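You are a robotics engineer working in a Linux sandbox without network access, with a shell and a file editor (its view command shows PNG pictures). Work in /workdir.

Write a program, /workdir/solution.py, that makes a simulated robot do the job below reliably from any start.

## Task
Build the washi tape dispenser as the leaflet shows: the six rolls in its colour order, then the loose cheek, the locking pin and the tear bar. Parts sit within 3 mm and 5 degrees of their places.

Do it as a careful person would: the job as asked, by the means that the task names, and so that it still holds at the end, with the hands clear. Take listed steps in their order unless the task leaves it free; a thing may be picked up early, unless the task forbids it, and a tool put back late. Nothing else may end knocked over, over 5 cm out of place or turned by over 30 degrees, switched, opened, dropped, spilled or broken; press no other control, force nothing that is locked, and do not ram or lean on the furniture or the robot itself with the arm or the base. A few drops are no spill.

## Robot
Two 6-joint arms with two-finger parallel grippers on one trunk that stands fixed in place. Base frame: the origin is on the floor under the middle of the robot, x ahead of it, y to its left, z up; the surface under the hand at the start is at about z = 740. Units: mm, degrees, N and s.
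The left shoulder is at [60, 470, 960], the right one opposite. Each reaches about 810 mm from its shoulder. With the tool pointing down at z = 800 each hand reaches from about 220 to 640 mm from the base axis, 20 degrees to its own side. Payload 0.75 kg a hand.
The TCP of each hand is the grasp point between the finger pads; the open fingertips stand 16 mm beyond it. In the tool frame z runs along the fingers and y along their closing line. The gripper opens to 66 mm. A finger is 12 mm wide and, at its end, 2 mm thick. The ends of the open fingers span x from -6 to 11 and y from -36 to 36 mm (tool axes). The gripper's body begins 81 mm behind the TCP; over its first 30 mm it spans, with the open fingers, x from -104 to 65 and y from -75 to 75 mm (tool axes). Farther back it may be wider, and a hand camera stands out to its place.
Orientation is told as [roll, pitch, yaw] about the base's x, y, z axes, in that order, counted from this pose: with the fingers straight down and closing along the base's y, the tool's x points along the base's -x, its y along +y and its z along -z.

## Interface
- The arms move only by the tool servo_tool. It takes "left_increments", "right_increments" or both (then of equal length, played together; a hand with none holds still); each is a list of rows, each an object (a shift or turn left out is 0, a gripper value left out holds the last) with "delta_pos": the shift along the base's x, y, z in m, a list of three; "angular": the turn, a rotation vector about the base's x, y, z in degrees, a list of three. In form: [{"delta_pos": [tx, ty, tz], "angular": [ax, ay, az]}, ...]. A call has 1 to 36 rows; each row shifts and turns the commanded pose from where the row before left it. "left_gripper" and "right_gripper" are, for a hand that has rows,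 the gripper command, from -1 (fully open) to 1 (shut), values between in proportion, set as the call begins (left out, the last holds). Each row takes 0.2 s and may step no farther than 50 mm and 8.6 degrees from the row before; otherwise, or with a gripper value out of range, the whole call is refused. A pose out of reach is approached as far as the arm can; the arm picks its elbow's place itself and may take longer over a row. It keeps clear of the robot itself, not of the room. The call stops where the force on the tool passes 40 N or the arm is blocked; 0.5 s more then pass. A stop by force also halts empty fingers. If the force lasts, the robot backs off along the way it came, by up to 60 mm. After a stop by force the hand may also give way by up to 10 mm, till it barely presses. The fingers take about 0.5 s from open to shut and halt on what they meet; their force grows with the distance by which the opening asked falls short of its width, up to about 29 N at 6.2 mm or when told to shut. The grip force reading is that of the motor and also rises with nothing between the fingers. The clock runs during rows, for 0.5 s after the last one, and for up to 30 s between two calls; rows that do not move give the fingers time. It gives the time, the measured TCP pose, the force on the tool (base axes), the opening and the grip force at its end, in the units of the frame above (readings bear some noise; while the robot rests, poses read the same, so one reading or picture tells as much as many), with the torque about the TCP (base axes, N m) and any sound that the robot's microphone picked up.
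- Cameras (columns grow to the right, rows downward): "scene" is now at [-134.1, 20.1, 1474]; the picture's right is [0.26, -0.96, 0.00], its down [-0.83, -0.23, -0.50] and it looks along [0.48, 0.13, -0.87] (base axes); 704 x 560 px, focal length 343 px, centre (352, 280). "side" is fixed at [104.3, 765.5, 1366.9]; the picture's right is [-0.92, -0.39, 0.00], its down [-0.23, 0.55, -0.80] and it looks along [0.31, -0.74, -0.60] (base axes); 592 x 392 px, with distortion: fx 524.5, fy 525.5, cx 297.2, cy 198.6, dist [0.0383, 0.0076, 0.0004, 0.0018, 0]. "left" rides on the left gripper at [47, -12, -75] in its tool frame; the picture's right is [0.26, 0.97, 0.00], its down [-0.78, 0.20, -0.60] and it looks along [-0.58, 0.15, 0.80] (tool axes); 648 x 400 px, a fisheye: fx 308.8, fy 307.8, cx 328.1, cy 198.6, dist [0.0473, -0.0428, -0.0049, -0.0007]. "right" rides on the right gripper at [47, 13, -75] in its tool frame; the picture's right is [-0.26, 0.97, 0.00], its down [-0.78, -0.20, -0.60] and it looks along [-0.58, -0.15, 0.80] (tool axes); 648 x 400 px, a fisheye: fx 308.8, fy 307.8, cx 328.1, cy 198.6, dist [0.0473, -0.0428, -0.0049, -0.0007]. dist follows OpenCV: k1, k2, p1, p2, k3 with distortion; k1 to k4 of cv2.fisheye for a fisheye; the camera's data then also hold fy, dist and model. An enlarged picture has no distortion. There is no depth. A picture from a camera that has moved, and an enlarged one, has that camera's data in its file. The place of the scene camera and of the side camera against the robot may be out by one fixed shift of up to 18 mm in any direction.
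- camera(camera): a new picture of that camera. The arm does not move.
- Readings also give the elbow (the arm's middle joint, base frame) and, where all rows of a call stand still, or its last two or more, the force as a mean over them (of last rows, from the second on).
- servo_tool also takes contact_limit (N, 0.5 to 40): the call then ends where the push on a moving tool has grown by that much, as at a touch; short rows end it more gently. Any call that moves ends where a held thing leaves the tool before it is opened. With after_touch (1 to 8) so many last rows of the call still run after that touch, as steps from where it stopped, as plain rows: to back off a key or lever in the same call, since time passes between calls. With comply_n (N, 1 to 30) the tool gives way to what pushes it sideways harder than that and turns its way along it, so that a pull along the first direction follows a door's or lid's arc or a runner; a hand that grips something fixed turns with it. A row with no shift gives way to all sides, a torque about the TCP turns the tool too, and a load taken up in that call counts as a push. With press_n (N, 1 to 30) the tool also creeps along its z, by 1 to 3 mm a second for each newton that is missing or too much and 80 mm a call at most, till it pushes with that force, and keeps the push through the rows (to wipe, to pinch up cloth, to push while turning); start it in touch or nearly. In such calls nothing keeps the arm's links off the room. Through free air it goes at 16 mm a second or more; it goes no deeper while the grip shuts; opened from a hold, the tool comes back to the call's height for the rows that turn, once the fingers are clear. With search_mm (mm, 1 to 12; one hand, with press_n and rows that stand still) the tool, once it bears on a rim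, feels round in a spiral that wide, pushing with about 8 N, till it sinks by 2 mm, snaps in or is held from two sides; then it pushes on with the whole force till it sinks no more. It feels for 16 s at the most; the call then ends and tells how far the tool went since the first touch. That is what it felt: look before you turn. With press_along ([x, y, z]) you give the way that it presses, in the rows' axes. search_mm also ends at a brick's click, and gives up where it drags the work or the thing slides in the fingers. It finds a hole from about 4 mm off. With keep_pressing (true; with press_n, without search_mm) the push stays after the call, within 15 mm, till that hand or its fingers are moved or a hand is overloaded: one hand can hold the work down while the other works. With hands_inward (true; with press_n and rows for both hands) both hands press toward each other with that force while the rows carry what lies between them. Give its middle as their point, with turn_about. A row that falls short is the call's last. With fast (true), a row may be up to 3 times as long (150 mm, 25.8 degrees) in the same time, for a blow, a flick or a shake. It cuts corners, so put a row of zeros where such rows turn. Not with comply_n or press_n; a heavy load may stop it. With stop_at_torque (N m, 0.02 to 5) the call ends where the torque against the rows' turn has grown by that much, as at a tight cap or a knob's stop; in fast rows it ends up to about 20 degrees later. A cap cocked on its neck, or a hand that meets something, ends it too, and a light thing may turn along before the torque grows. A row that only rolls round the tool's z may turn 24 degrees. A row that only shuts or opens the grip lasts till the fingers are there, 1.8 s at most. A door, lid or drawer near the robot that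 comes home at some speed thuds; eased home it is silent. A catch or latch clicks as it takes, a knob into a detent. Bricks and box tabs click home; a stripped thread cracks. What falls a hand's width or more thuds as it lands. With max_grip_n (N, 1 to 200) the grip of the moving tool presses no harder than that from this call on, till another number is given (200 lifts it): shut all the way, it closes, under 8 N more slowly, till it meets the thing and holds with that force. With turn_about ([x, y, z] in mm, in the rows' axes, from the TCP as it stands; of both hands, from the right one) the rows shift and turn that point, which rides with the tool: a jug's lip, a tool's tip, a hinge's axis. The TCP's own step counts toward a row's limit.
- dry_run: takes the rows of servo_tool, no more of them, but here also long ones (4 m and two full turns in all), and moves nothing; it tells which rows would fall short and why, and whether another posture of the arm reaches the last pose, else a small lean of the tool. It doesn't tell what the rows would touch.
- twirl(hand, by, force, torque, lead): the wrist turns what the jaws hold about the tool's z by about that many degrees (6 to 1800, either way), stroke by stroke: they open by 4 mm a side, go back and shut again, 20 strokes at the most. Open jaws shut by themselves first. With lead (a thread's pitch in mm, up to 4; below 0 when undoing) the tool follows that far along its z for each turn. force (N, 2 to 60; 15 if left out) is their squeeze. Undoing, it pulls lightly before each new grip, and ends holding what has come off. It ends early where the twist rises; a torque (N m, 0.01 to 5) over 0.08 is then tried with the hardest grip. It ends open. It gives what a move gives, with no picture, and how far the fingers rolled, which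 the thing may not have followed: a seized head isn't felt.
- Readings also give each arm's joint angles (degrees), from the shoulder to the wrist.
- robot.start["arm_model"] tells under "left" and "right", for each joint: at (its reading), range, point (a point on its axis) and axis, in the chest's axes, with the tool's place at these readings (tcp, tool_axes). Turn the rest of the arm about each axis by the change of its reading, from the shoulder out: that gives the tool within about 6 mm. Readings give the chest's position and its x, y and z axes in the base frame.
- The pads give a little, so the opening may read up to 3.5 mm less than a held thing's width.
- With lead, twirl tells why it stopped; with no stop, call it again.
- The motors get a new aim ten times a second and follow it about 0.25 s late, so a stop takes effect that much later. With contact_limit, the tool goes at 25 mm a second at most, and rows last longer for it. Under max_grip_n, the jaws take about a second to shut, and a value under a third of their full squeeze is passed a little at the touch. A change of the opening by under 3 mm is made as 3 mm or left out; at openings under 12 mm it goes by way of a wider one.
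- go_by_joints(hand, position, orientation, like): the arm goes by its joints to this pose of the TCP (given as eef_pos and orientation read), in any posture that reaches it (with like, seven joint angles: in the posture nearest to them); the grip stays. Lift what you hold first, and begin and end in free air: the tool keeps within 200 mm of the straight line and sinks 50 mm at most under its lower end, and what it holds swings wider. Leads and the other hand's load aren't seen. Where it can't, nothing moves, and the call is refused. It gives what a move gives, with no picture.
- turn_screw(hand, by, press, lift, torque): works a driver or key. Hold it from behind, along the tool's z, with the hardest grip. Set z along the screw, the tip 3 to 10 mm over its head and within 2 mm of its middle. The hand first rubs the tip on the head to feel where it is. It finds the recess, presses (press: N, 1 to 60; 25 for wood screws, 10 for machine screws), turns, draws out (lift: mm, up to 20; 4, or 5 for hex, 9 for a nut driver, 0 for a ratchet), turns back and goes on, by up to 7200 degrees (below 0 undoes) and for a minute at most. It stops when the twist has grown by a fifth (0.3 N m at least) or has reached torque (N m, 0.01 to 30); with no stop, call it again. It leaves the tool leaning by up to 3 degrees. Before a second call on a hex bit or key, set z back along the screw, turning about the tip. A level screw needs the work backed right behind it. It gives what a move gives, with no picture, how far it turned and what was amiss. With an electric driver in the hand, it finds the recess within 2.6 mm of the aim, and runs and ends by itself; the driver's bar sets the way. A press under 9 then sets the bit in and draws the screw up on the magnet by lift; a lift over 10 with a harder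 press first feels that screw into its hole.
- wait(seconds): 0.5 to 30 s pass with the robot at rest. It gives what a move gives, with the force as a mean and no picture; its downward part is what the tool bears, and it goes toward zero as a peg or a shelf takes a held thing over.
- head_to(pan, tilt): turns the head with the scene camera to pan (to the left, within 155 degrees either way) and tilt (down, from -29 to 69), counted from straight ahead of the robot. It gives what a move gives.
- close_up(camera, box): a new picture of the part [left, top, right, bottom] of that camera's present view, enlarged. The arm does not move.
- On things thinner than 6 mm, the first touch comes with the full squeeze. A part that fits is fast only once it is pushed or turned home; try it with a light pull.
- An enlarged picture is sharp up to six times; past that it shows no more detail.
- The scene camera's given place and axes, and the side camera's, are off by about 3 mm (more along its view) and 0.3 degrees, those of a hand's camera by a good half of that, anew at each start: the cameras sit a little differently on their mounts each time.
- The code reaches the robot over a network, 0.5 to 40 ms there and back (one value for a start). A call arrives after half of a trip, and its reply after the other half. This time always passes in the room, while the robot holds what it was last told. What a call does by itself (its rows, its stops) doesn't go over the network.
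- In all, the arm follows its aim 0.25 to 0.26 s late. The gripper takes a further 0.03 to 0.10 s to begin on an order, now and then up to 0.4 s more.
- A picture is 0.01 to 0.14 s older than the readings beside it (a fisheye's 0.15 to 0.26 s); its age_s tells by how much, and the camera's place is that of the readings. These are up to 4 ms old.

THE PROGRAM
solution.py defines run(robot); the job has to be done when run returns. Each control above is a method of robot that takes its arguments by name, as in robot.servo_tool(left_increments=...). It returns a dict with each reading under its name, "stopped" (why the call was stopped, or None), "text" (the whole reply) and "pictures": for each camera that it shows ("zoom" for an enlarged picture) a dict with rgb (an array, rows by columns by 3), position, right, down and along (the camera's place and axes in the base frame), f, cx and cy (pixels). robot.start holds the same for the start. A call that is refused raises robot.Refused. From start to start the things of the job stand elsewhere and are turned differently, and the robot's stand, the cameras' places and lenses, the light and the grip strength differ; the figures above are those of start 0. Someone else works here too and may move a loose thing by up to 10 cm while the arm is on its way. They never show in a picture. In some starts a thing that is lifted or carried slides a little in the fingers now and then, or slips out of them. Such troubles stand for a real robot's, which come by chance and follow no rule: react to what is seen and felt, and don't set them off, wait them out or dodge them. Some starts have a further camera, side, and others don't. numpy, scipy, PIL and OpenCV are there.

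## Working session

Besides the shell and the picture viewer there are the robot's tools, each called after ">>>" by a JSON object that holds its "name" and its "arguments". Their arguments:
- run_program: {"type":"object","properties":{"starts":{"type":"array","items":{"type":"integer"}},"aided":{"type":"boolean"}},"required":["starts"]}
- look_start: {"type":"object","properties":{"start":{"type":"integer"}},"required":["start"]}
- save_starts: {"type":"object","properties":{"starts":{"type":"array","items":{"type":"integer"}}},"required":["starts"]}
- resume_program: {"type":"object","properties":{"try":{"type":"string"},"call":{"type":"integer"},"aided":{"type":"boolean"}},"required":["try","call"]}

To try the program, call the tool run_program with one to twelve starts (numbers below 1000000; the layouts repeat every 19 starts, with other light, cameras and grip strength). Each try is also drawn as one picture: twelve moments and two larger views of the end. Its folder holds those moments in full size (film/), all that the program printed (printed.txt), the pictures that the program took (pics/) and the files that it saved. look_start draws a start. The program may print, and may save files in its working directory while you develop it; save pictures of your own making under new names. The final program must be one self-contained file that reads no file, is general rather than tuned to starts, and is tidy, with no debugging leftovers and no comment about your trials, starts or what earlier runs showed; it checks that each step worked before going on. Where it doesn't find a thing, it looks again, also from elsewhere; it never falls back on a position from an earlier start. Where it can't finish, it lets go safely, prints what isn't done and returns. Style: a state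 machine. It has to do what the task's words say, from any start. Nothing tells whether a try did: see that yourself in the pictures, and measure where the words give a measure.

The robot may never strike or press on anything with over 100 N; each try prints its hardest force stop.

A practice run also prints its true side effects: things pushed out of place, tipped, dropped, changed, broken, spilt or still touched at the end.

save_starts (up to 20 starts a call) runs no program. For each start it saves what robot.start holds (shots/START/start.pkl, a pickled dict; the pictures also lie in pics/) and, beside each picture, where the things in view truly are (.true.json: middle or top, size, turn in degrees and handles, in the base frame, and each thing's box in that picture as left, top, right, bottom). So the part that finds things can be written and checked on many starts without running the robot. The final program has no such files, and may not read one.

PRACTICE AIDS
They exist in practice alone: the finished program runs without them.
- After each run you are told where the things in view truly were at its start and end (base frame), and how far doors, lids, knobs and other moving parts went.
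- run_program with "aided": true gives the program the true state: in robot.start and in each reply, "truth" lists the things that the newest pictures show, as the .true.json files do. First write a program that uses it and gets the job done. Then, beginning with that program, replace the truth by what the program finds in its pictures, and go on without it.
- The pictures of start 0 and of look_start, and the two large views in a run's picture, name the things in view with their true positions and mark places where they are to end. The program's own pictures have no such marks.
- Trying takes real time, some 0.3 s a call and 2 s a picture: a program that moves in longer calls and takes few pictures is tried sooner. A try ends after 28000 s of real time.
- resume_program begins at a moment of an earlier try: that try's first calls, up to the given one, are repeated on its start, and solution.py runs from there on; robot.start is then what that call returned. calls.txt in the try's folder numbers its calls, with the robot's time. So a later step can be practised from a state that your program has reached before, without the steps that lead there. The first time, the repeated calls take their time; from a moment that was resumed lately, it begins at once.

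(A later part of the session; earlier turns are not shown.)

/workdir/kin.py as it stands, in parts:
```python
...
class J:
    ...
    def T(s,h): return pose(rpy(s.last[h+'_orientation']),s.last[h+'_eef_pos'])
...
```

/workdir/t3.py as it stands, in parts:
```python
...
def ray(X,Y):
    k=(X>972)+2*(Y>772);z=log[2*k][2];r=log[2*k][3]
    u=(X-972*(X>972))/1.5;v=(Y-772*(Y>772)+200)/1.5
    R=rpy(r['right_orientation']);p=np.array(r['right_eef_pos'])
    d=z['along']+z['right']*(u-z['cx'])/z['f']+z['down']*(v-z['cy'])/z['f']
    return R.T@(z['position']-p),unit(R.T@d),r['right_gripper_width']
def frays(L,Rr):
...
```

View /workdir/pics/b.png

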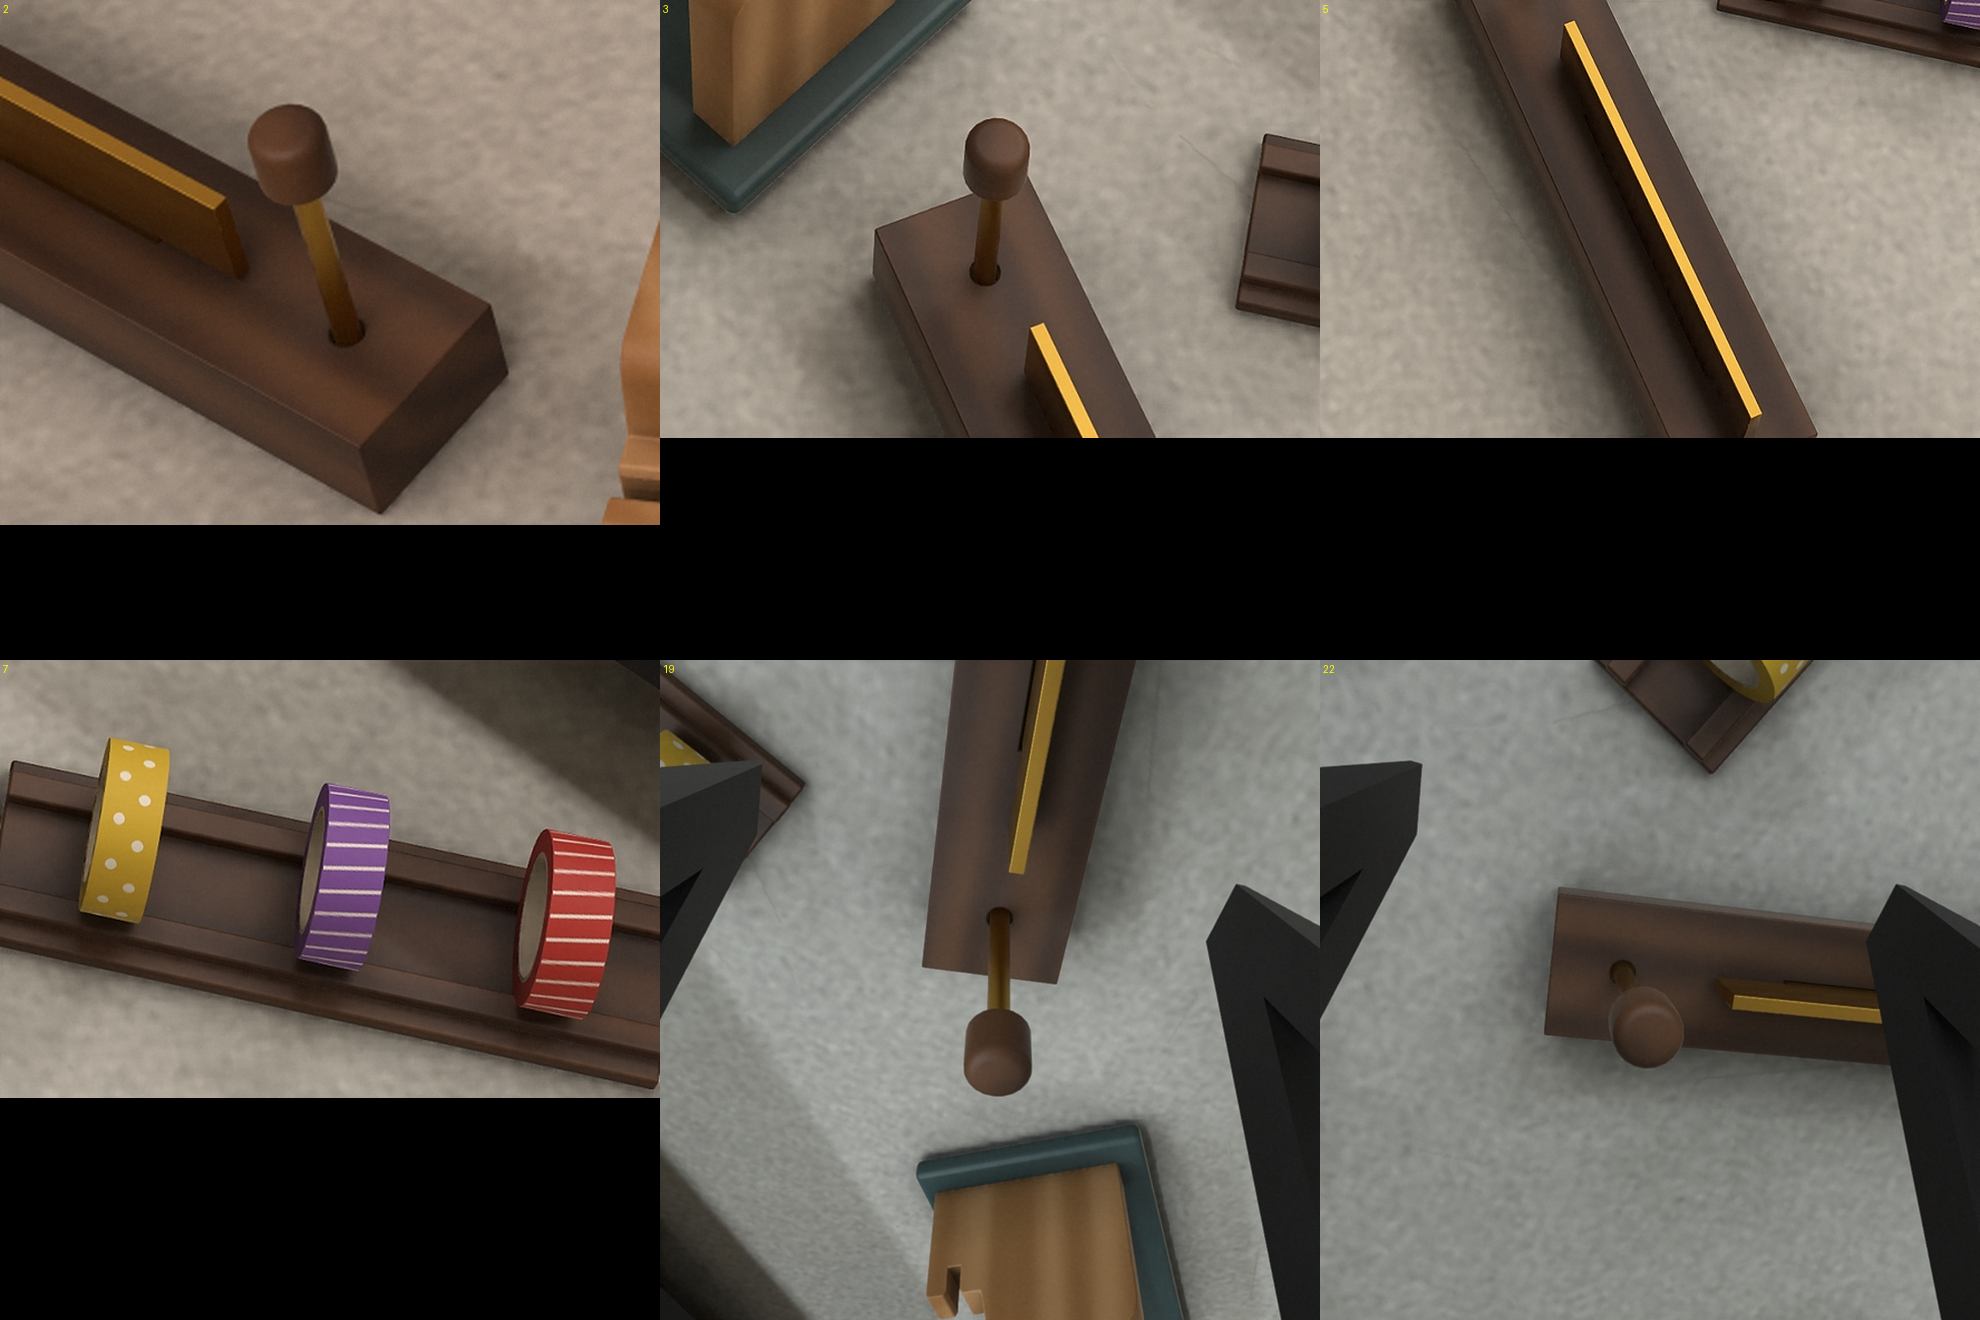

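View /workdir/pics/c.png

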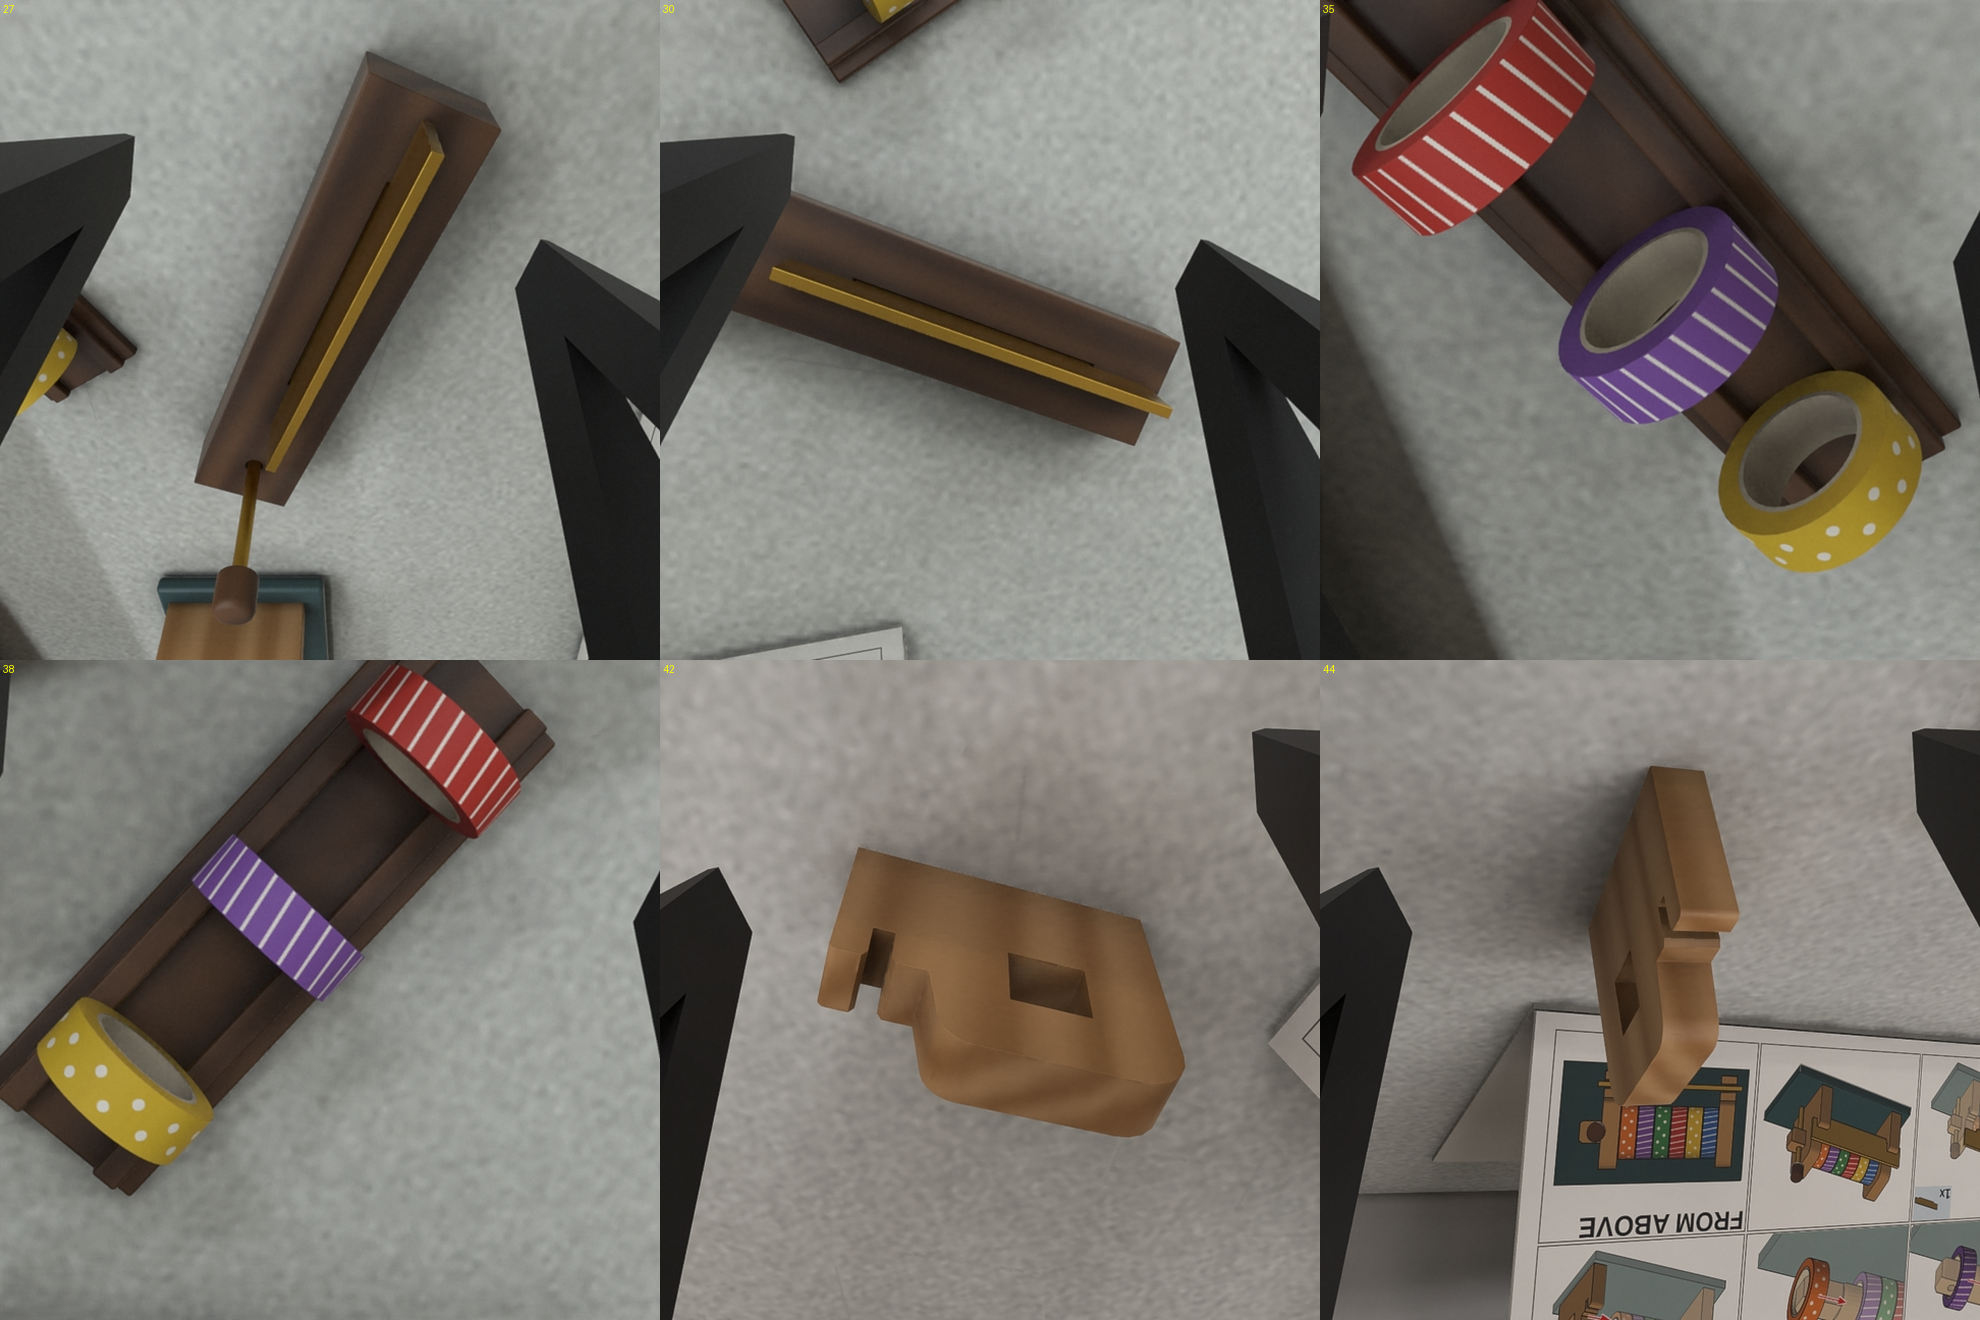

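View /workdir/pics/a.png

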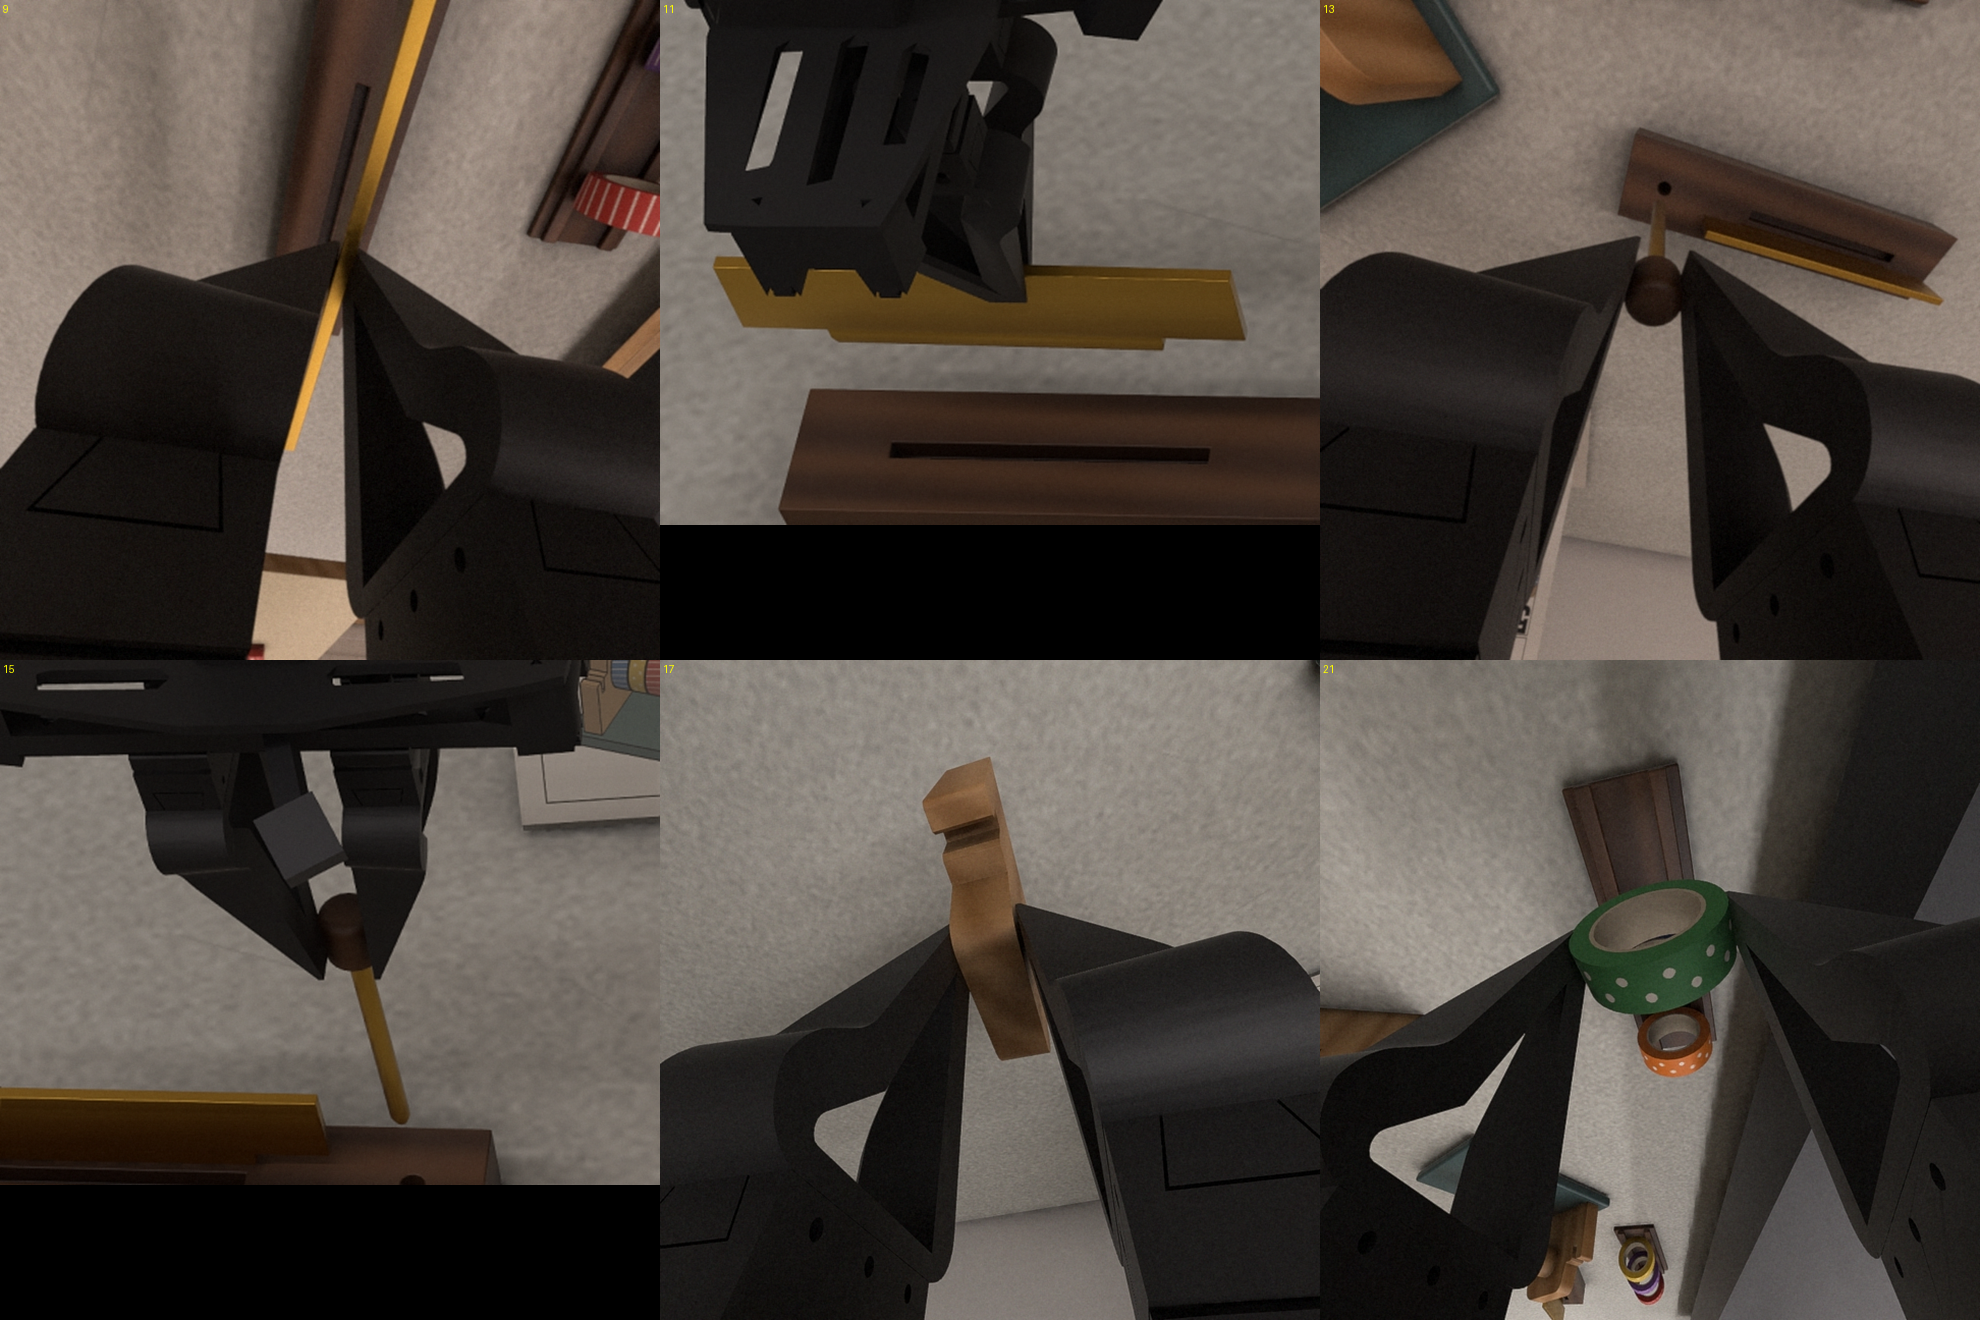

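```bash
mkdir -p /workdir/src && cd /workdir/src && cat > 10_geom.py <<'EOF'
"""Builds the washi tape dispenser: six rolls in the leaflet's order, cheek, pin and tear bar.

Every part has a small polygon model. Models are fitted to enlarged pictures, first of the head
camera to find things, then of the hand cameras to set a held part against the stand. Lengths are
in mm, angles in degrees, poses are 4x4 matrices in the base frame.
"""
import itertools

import cv2
import numpy as np
from scipy.spatial.transform import Rotation


# ---------------------------------------------------------------- poses

def unit(v):
    return np.asarray(v, float) / (np.linalg.norm(v) + 1e-12)


def rot(vector):
    """Rotation matrix of a rotation vector in degrees."""
    return cv2.Rodrigues(np.radians(np.asarray(vector, float)))[0]


def rotvec(matrix):
    return Rotation.from_matrix(matrix[:3, :3]).as_rotvec(degrees=True)


def pose(position=(0, 0, 0), rotation=None):
    out = np.eye(4)
    out[:3, 3] = position
    if rotation is not None:
        out[:3, :3] = rotation
    return out


def shift(x=0.0, y=0.0, z=0.0):
    return pose((x, y, z))


def turn(x=0.0, y=0.0, z=0.0):
    return pose(rotation=rot((x, y, z)))


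def inv(t):
    return pose(-t[:3, :3].T @ t[:3, 3], t[:3, :3].T)


def apply(t, points):
    return np.asarray(points, float) @ t[:3, :3].T + t[:3, 3]


def twist(t):
    """A pose as six numbers: shift, then rotation vector."""
    return np.r_[t[:3, 3], rotvec(t)]


def gap(a, b):
    """Distance and angle between two poses."""
    d = twist(inv(a) @ b)
    return np.linalg.norm(d[:3]), np.linalg.norm(d[3:])


def blend(a, b, share):
    d = twist(inv(a) @ b) * share
    return a @ pose(d[:3], rot(d[3:]))


def yaw_of(t):
    return np.degrees(np.arctan2(t[1, 0], t[0, 0]))


def angle(a, b):
    return np.degrees(np.arccos(np.clip(unit(a) @ unit(b), -1, 1)))


def swing(a, b):
    """The smallest rotation that takes direction a to direction b."""
    return rot(unit(np.cross(a, b)) * angle(a, b))


EOF
cat > 20_mesh.py <<'EOF'
# ---------------------------------------------------------------- models

MATERIALS = ('grey', 'black', 'teal', 'wood', 'walnut', 'brass',
             'blue', 'yellow', 'red', 'green', 'purple', 'orange')
GREY, BLACK, TEAL, WOOD, WALNUT, BRASS = range(6)
COLOURS = MATERIALS[6:]


class Mesh:
    """Closed solids of flat faces. A solid is a list of equally long rings joined by quads."""

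    def __init__(self, *solids):
        points, self.faces, paints = [], [], []
        for rings, paint, closed in solids:
            first, size, count = len(points), len(rings[0]), len(rings)
            points.extend(np.concatenate(rings))
            index = first + np.arange(count * size).reshape(count, size)
            faces, paint = [], np.broadcast_to(paint, count)
            for i, j in itertools.product(range(count - (not closed)), range(size)):
                faces.append(index[np.ix_([i, (i + 1) % count], [j, (j + 1) % size])].ravel()[[0, 1, 3, 2]])
                paints.append(paint[i])
            if not closed:
                faces += [index[0, ::-1], index[-1]]
                paints += [paint[0], paint[-1]]
            known = np.array(points)
            if sum(self.area(known[f]) @ known[f[0]] for f in faces) < 0:
                faces = [f[::-1] for f in faces]
            self.faces += faces
        self.points, self.paint = np.array(points), np.array(paints)
        self.normals = np.array([unit(self.area(self.points[f])) for f in self.faces])
        self.anchors = np.array([f[0] for f in self.faces])
        shared = {}
        for k, face in enumerate(self.faces):
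            for a, b in zip(face, np.roll(face, -1)):
                shared.setdefault((min(a, b), max(a, b)), []).append(k)
        self.edges, self.sides = np.array(list(shared)), np.array(list(shared.values()))
        one, other = self.sides.T
        self.marked = ((self.normals[one] * self.normals[other]).sum(1) < 0.5) | (self.paint[one] != self.paint[other])

    @staticmethod
    def area(polygon):
        return np.cross(polygon, np.roll(polygon, -1, 0)).sum(0)


def rounded(corners, steps=4):
    """Outline through corners (u, v, radius), each rounded by its radius."""
    out = []
    for before, here, after in zip(np.roll(corners, 1, 0), np.array(corners, float), np.roll(corners, -1, 0)):
        if here[2] == 0:
            out.append(here[:2])
            continue
        a, b = unit(before[:2] - here[:2]), unit(after[:2] - here[:2])
        half = np.radians(angle(a, b)) / 2
        centre = here[:2] + unit(a + b) * here[2] / np.sin(half)
        ends = [here[:2] + d * here[2] / np.tan(half) - centre for d in (a, b)]
        out += [centre + here[2] * unit(ends[0] * (1 - s) + ends[1] * s) for s in np.linspace(0, 1, steps + 1)]
    return np.array(out)


def oblong(u, v, radius=0.0):
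    return rounded([(-u, -v, radius), (u, -v, radius), (u, v, radius), (-u, v, radius)], 3)


def circle(radius, count=32):
    a = np.arange(count) * 2 * np.pi / count
    return radius * np.c_[np.cos(a), np.sin(a)]


def solid(axis, sections, paint, at=(0, 0, 0), closed=False):
    """A solid along an axis from sections (place on the axis, outline in the other two axes)."""
    return [np.insert(outline, axis, s, axis=1) + at for s, outline in sections], paint, closed


def lathe(axis, profile, paint, at=(0, 0, 0), closed=False):
    return solid(axis, [(s, circle(r)) for s, r in profile], paint, at, closed)


def cuboid(size, paint, at):
    return solid(2, [(s * size[2] / 2, oblong(size[0] / 2, size[1] / 2)) for s in (-1, 1)], paint, at)


EOF
cat > 30_vision.py <<'EOF'
# ---------------------------------------------------------------- pictures

class Node:
    """A frame that rides on its parent: a thing with a model, a hand or a camera."""

    def __init__(self, name, local, parent=None, mesh=None):
        self.name, self.local, self.parent, self.mesh = name, local, parent, mesh

    @property
    def pose(self):
        return self.local if self.parent is None else self.parent.pose @ self.local

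    def put(self, where, parent=None):
        self.parent = parent
        self.local = where if parent is None else inv(parent.pose) @ where

    def rides_on(self, node):
        return self is node or (self.parent is not None and self.parent.rides_on(node))


def camera_pose(picture):
    axes = np.array([picture['right'], picture['down'], picture['along']], float).T
    u, _, v = np.linalg.svd(axes)
    return pose(picture['position'], u @ v)


def tones(rgb):
    """Per pixel: log red over green, log blue over green, log brightness."""
    level = np.log(np.asarray(rgb, np.float32) + 8)
    red, green, blue = np.moveaxis(level, -1, 0)
    return np.stack([red - green, blue - green, (red + 2 * green + blue) / 4], -1)


def classify(tone):
    """Share of each material in explaining tones that are counted from the table's."""
    flat = tone.reshape(-1, 3)
    out = np.zeros((len(MATERIALS), len(flat)), np.float32)
    for name, mean, spread, ties in PALETTE:
        cov = np.eye(3)
        cov[[0, 0, 1], [1, 2, 2]] = cov[[1, 2, 2], [0, 0, 1]] = ties
        root = np.linalg.inv(np.linalg.cholesky(cov * np.outer(spread, spread))).astype(np.float32)
        d = (flat - np.float32(mean)) @ root.T
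        out[MATERIALS.index(name)] += np.prod(np.diag(root)) / (1 + np.einsum('ij,ij->i', d, d) / 8) ** 6
    out /= out.sum(0) + 1e-4
    return out.reshape((-1,) + tone.shape[:-1])


class View:
    """An enlarged picture, white-balanced on the table, and the camera frame that took it."""

    def __init__(self, picture, camera, white):
        self.camera, self.rgb = camera, picture['rgb']
        self.f, self.centre = picture['f'], np.array([picture['cx'], picture['cy']]) - 0.5
        self.size = np.array(self.rgb.shape[1::-1])
        self.tone = tones(cv2.GaussianBlur(np.float32(self.rgb), (0, 0), 0.9))
        self.tone -= self.table_tone(white)
        self.share = classify(self.tone)

    def table_tone(self, white):
        tone = self.tone[::6, ::6].reshape(-1, 3)
        plain = tone[(np.linalg.norm(tone[:, :2] - white[:2], axis=1) < 0.12) & (tone[:, 2] > white[2] - 0.6)]
        return np.median(plain, 0) if len(plain) > 300 else white

    def pixels(self, local):
        return self.f * local[..., :2] / np.maximum(local[..., 2:], 1e-3) + self.centre

    def project(self, points):
        return self.pixels(apply(inv(self.camera.pose), points))

    def on_level(self, pixels, height):
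        """Where the rays of these pixels meet a level plane."""
        camera = self.camera.pose
        flat = (np.asarray(pixels, float) - self.centre) / self.f
        rays = np.insert(flat, 2, 1.0, axis=-1) @ camera[:3, :3].T
        return camera[:3, 3] + rays * (height - camera[2, 3]) / np.minimum(rays[..., 2:], -1e-3)

    def render(self, things, scale=1.0):
        """Inverse depth, material and index of the thing for each pixel (-1 where there is none)."""
        width, height = (self.size * scale).astype(int)
        near = np.zeros((height, width), np.float32)
        paint, owner = np.full((2, height, width), -1, np.int8)
        f, centre = self.f * scale, (self.centre + 0.5) * scale - 0.5
        xs, ys = np.float32((np.arange(width) - centre[0]) / f), np.float32((np.arange(height) - centre[1]) / f)
        for number, thing in enumerate(things):
            t, mesh = inv(self.camera.pose) @ thing.pose, thing.mesh
            points, normals = apply(t, mesh.points), mesh.normals @ t[:3, :3].T
            flat = f * points[:, :2] / np.maximum(points[:, 2:], 8) + centre
            if points[:, 2].max() < 8 or (flat.max(0) < 0).any() or (flat.min(0) > (width, height)).any():
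                continue
            offsets = (normals * points[mesh.anchors]).sum(1)
            fixed, depths = np.round(flat * 8).astype(np.int32), np.maximum(points[:, 2], 8).tolist()
            for k in np.flatnonzero(offsets < -1e-3):
                corners = fixed[mesh.faces[k]]
                x, y, w, h = cv2.boundingRect(corners >> 3)
                x0, y0, x1, y1 = max(x, 0), max(y, 0), min(x + w + 1, width), min(y + h + 1, height)
                if x1 <= x0 or y1 <= y0:
                    continue
                mask = cv2.fillPoly(np.zeros((y1 - y0, x1 - x0), np.uint8), [corners - (8 * x0, 8 * y0)], 1, shift=3)
                a, b, c = (normals[k] / offsets[k]).tolist()
                own = [depths[i] for i in mesh.faces[k]]
                value = np.minimum(a * xs[x0:x1] + (b * ys[y0:y1] + c)[:, None], 1 / min(own))
                box = np.s_[y0:y1, x0:x1]
                wins = (value > near[box]) & mask.view(bool)
                near[box][wins], paint[box][wins], owner[box][wins] = value[wins], mesh.paint[k], number
        return near, paint, owner

    def contours(self, things, wanted):
        """Points on the visible edges of the wanted things, with the materials on their two sides."""
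        near, paint, _ = self.render(things)
        farthest, out = cv2.erode(near, np.ones((3, 3), np.uint8)), []
        for thing in wanted:
            t, mesh = inv(self.camera.pose) @ thing.pose, thing.mesh
            points = apply(t, mesh.points)
            front = ((mesh.normals @ t[:3, :3].T * points[mesh.anchors]).sum(1) < 0)[mesh.sides]
            shown = (front[:, 0] != front[:, 1]) | (front.all(1) & mesh.marked)
            edges = mesh.edges[shown & (points[mesh.edges, 2] > 8).all(1)]
            span = np.diff(self.pixels(points)[edges], axis=1)[:, 0]
            length = np.linalg.norm(span, axis=1) + 1e-6
            count = np.clip(np.round(length / 5), 1, 150).astype(int)
            which = np.repeat(np.arange(len(edges)), count)
            along = (np.arange(len(which)) - (np.cumsum(count) - count)[which] + 0.5) / count[which]
            ends = mesh.points[edges[which]]
            model = ends[:, 0] + along[:, None] * (ends[:, 1] - ends[:, 0])
            local = apply(t, model)
            at, normal = self.pixels(local), (span[:, ::-1] * (1, -1) / length[:, None])[which]
            keep = np.flatnonzero(((at > 5) & (at < self.size - 6)).all(1))
            look = lambda image, step: image[tuple(np.round(at[keep] + step * normal[keep]).astype(int).T[::-1])]
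            keep = keep[look(farthest, 0) * (local[keep, 2] - 0.6) < 1]
            sides = np.maximum(np.c_[look(paint, -3), look(paint, 3)], GREY)
            step = np.abs(look(near, -3) - look(near, 3)) * local[keep, 2] ** 2
            if len(keep):
                out.append(Contour(self, thing, model[keep], normal[keep], sides,
                                   np.minimum(length / count / 5, 1)[which][keep], step))
                out[-1].source = edges[which][keep], along[keep]
        return out


class Contour:
    """Edge points of one thing in one view, and where the picture shows them."""

    def __init__(self, view, thing, model, normal, sides, weight, step):
        self.view, self.thing, self.model, self.normal, self.sides = view, thing, model, normal, sides
        self.plain = sides[:, 0] == sides[:, 1]
        self.weight = weight * np.where(self.plain, np.where(step > 4, 0.4, 0.2), 1.0)

    def match(self, reach):
        """Searches across each edge for the step that best parts its two materials."""
        view, count = self.view, len(self.model)
        at = view.project(apply(self.thing.pose, self.model))
        steps = np.arange(-reach - 4, reach + 5)
        line = at[:, None] + steps[:, None] * self.normal[:, None]
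        aside = 1.5 * (self.normal[:, ::-1] * (1, -1))[:, None]
        read = lambda image, where: cv2.remap(image, np.float32(where), None, cv2.INTER_LINEAR, None, cv2.BORDER_REPLICATE)
        level = np.float32(view.rgb)
        level = sum(read(level, line + k * aside) for k in (-1, 0, 1)) / 3
        level = cv2.GaussianBlur(level, (5, 1), 0.9)
        slope = np.linalg.norm(level[:, 5:-3] - level[:, 3:-5], axis=2) / (level.mean((1, 2))[:, None] + 15)
        share = np.array([read(layer, line) for layer in view.share])
        before = lambda p: sum(p[:, k:k + 2 * reach + 1] for k in range(3)) / 3
        after = lambda p: sum(p[:, 6 + k:6 + k + 2 * reach + 1] for k in range(3)) / 3
        first, second = (share[self.sides[:, k], np.arange(count)] for k in (0, 1))
        parting = (before(first) - after(first) + after(second) - before(second)) / 2
        parting = np.where(self.plain[:, None], 0.6 * np.minimum(before(first), after(first)), parting)
        dark = np.maximum(before(share[BLACK]), after(share[BLACK]))
        peak = np.zeros_like(slope, bool)
        peak[:, 1:-1] = (slope[:, 1:-1] >= slope[:, :-2]) & (slope[:, 1:-1] > slope[:, 2:])
        quality = peak * np.clip(parting, 0, 1) * np.clip((slope - 0.03) / 0.12, 0, 1) * (dark < 0.5)
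        best = (quality * np.sqrt(slope) / (1 + (steps[4:-4] / reach) ** 2)).argmax(1).clip(1, 2 * reach - 1)
        a, b, c = (slope[np.arange(count), best + k] for k in (-1, 0, 1))
        offset = best - reach + np.clip((c - a) / np.maximum(4 * b - 2 * a - 2 * c, 1e-6), -0.5, 0.5)
        self.quality = np.clip(quality[np.arange(count), best] * 2.5, 0, 1)
        self.found = at + offset[:, None] * self.normal
        self.open = dark[:, reach] < 0.5

    def misses(self):
        """Pixels between model and picture across each edge, the points, and the pixels' slope by them."""
        view = self.view
        points = apply(self.thing.pose, self.model)
        camera = view.camera.pose
        local = apply(inv(camera), points)
        miss = ((view.pixels(local) - self.found) * self.normal).sum(1)
        slope = np.c_[self.normal, -(self.normal * local[:, :2]).sum(1) / local[:, 2]] * view.f / local[:, 2:]
        return miss, points, slope @ camera[:3, :3].T

    def jacobian(self, nodes, points, slope):
        blocks = []
        for node in nodes:
            sign, t = int(self.thing.rides_on(node)) - int(self.view.camera.rides_on(node)), node.pose
            blocks += [sign * slope @ t[:3, :3], sign * np.radians(np.cross(points - t[:3, 3], slope) @ t[:3, :3])]
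        return np.hstack(blocks)


class Fit:
    """Moves the free frames till the edges of the wanted things lie on those in the views.

    free gives for each frame how far it may be off (mm and degrees, about its own axes), counted
    from where it is now or from the local pose given for it in origins.
    """

    def __init__(self, views, things, wanted, free, reaches=(14, 9, 5, 3), origins=None):
        nodes = list(free)
        origin = [(origins or {}).get(node, node.local) for node in nodes]
        stiffness = 1 / np.maximum(np.concatenate([free[node] for node in nodes]), 1e-3) ** 2
        for reach in reaches:
            self.contours = [c for view in views for c in view.contours(things, wanted)]
            for scale in (reach / 2, reach / 3.5):
                for contour in self.contours:
                    contour.match(reach)
                for _ in range(3):
                    normal = np.diag(stiffness)
                    pull = stiffness * np.concatenate([twist(inv(o) @ n.local) for o, n in zip(origin, nodes)])
                    for contour in self.contours:
                        miss, points, slope = contour.misses()
                        rows = contour.jacobian(nodes, points, slope)
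                        weight = 0.5 * contour.weight * contour.quality / (1 + (miss / scale) ** 2) ** 2
                        normal += rows.T @ (rows * weight[:, None])
                        pull += rows.T @ (weight * miss)
                    for node, step in zip(nodes, np.linalg.solve(normal, -pull).reshape(-1, 6)):
                        node.local = node.local @ pose(step[:3], rot(step[3:]))
        self.doubt = dict(zip(nodes, np.sqrt(np.diag(np.linalg.inv(normal))).reshape(-1, 6)))

    def support(self, thing):
        """The share of the thing's unhidden outline that the pictures bear out, and its length in pixels."""
        agreed = total = 0.0
        for contour in self.contours:
            if contour.thing is thing:
                weight = contour.weight * contour.open * ~contour.plain
                agreed += weight @ (contour.quality / (1 + (contour.misses()[0] / 1.8) ** 4))
                total += weight.sum()
        return agreed / (total + 2), 5 * agreed


EOF
cd .. && python3 - <<'EOF'
import pickle,numpy as np
v=pickle.load(open('views1.pkl','rb'))
for i in (0,1,10,42): print(v[i][0],v[i][1],{k:(x if k!='rgb' else x.shape) for k,x in v[i][2].items()})
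print(v[10][3])
EOF
```

```text
stand scene {'position': array([-116.4,    6.2, 1491.5]), 'right': array([ 0.069 , -0.9976,  0.    ]), 'down': array([-0.7412, -0.0512, -0.6693]), 'along': array([ 0.6677,  0.0462, -0.743 ]), 'f': 2690.1, 'cx': 572.6, 'cy': -93.3, 'age_s': 0.035, 'rgb': (560, 704, 3)}
stand side {'position': array([ 713.5,  476.8, 1578.1]), 'right': array([-0.6627,  0.7489,  0.    ]), 'down': array([ 0.582 ,  0.515 , -0.6293]), 'along': array([-0.4713, -0.4171, -0.7772]), 'f': 2093.5, 'cx': 385.5, 'cy': -21.5, 'age_s': 0.034, 'rgb': (393, 592, 3)}
stand left {'position': array([490.4, 130.5, 969.9]), 'right': array([ 0.1614, -0.9867, -0.0201]), 'down': array([-0.7759, -0.1394,  0.6153]), 'along': array([-0.6099, -0.0837, -0.788 ]), 'f': 555.7, 'cx': 324.2, 'cy': 322.8, 'age_s': 0.237, 'rgb': (648, 648, 3)}
cheek right {'position': array([421. , -16.1, 933.3]), 'right': array([0.8971, 0.4416, 0.0089]), 'down': array([ 0.3459, -0.7149,  0.6077]), 'along': array([ 0.2747, -0.5422, -0.7941]), 'f': 786.1, 'cx': 324.2, 'cy': 322.6, 'age_s': 0.235, 'rgb': (648, 648, 3)}
{'stopped': None, 'text': "t: 20.8\nleft_eef_pos: [440.1, 123.4, 895.7]\nleft_orientation: [-0.8, -1.6, 174.5]\nleft_ft_force: [-1.9, 1.6, 0.6]\nleft_mean force: [-1.84, 2.23, 0.85]\nleft_torque: [0.07, 0.15, 0.0]\nleft_gripper_width: 65.9\nleft_grip_force: 0.1\nleft_joint angles: [42.3, 37.0, 0.0, 66.1, 0.3, 78.6, -143.4]\nleft_elbow: [228.8, 317.0, 1163.9]\nright_eef_pos: [300.4, -448.9, 1005.1]\nright_orientation: [1.1, 0.6, -0.1]\nright_ft_force: [2.0, 0.8, 0.0]\nright_mean force: [1.62, 0.06, 0.29]\nright_torque: [-0.03, 0.11, -0.03]\nright_gripper_width: 65.9\nright_grip_force: 0.0\nright_joint angles: [4.1, -20.9, 0.0, 121.8, 1.1, 79.7, 4.0]\nright_elbow: [9.0, -474.0, 1262.1]\nleft joints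 allow a turn about the tool's z of: [30.0, -310.0]\nchest position: [0.1, -0.1, 960.0]\nchest axes: [[1.0, 0.0, 0.0], [0.0, 1.0, 0.0], [0.0, 0.0, 1.0]]\nhead pan, tilt: [4.0, 48.0]", 't': 20.8, 'left_eef_pos': [440.1, 123.4, 895.7], 'left_orientation': [-0.8, -1.6, 174.5], 'left_ft_force': [-1.9, 1.6, 0.6], 'left_mean force': [-1.84, 2.23, 0.85], 'left_torque': [0.07, 0.15, 0.0], 'left_gripper_width': 65.9, 'left_grip_force': 0.1, 'left_joint angles': [42.3, 37.0, 0.0, 66.1, 0.3, 78.6, -143.4], 'left_elbow': [228.8, 317.0, 1163.9], 'right_eef_pos': [300.4, -448.9, 1005.1], 'right_orientation': [1.1, 0.6, -0.1], 'right_ft_force': [2.0, 0.8, 0.0], 'right_mean force': [1.62, 0.06, 0.29], 'right_torque': [-0.03, 0.11, -0.03], 'right_gripper_width': 65.9, 'right_grip_force': 0.0, 'right_joint angles': [4.1, -20.9, 0.0, 121.8, 1.1, 79.7, 4.0], 'right_elbow': [9.0, -474.0, 1262.1], "left joints allow a turn about the tool's z of": [30.0, -310.0], 'chest position': [0.1, -0.1, 960.0], 'chest axes': [[1.0, 0.0, 0.0], [0.0, 1.0, 0.0], [0.0, 0.0, 1.0]], 'head pan, tilt': [4.0, 48.0], 'truth': [{'name': 'dispenser stand', 'centre': [354.0, 107.0, 782.0], 'size': [175.0, 98.0, 84.0], 'yaw': -93.0, 'tilt': 0, 'foot_top_z': [740.0, 824.0]}, {'name': 'washi roll', 'centre': [290.0, -133.0, 767.0], 'size': [44.0, 44.0, 15.0], 'yaw': -116.0, 'tilt': 90, 'foot_top_z': [745.0, 789.0]}, {'name': 'washi roll', 'centre': [301.0, 322.0, 767.0], 'size': [44.0, 44.0, 15.0], 'yaw': -62.0, 'tilt': 90, 'foot_top_z': [745.0, 789.0]}, {'name': 'washi roll', 'centre': [249.0, 419.0, 767.0], 'size': [44.0, 44.0, 15.0], 'yaw': -62.0, 'tilt': 90, 'foot_top_z': [745.0, 789.0]}, {'name': 'washi roll', 'centre': [266.0, -183.0, 767.0], 'size': [44.0, 44.0, 15.0], 'yaw': -116.0, 'tilt': 90, 'foot_top_z': [745.0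, 789.0]}, {'name': 'washi roll', 'centre': [275.0, 370.0, 767.0], 'size': [44.0, 44.0, 15.0], 'yaw': -62.0, 'tilt': 90, 'foot_top_z': [745.0, 789.0]}, {'name': 'washi roll', 'centre': [314.0, -84.0, 767.0], 'size': [44.0, 44.0, 15.0], 'yaw': -116.0, 'tilt': 90, 'foot_top_z': [745.0, 789.0]}, {'name': 'loose cheek', 'centre': [472.0, -116.0, 776.0], 'size': [16.0, 80.0, 72.0], 'yaw': -80.0, 'tilt': 0, 'foot_top_z': [740.0, 812.0]}, {'name': 'locking pin', 'centre': [384.0, 258.0, 790.0], 'size': [16.0, 16.0, 92.0], 'yaw': -117.0, 'tilt': 0, 'foot_top_z': [744.0, 836.0]}, {'name': 'tear bar', 'centre': [428.0, 345.0, 776.0], 'size': [138.0, 4.0, 32.0], 'yaw': -117.0, 'tilt': 0, 'foot_top_z': [760.0, 792.0]}, {'name': 'leaflet', 'centre': [659.0, 94.0, 873.0], 'size': [420.0, 193.0, 265.0], 'yaw': -89.0, 'tilt': 0, 'foot_top_z': [740.0, 1005.0]}, {'name': 'parts block', 'centre': [418.0, 325.0, 753.0], 'size': [195.0, 44.0, 26.0], 'yaw': -117.0, 'tilt': 0, 'foot_top_z': [740.0, 766.0]}, {'name': 'roll rest', 'centre': [290.0, -133.0, 745.0], 'size': [170.0, 52.0, 10.0], 'yaw': -116.0, 'tilt': 0, 'foot_top_z': [740.0, 749.0]}, {'name': 'roll rest', 'centre': [275.0, 370.0, 745.0], 'size': [170.0, 52.0, 10.0], 'yaw': -62.0, 'tilt': 0, 'foot_top_z': [740.0, 749.0]}]}
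```

```bash
cd /workdir && ls -la src && wc -l src/*
```

```text
total 32
drwxr-xr-x 2 agent agent  4096 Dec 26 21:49 .
drwxr-xr-x 7 agent agent  4096 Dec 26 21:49 ..
-rw-r--r-- 1 agent agent  1963 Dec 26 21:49 10_geom.py
-rw-r--r-- 1 agent agent  3580 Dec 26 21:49 20_mesh.py
-rw-r--r-- 1 agent agent 12714 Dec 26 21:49 30_vision.py
   81 src/10_geom.py
   81 src/20_mesh.py
  232 src/30_vision.py
  394 total
```

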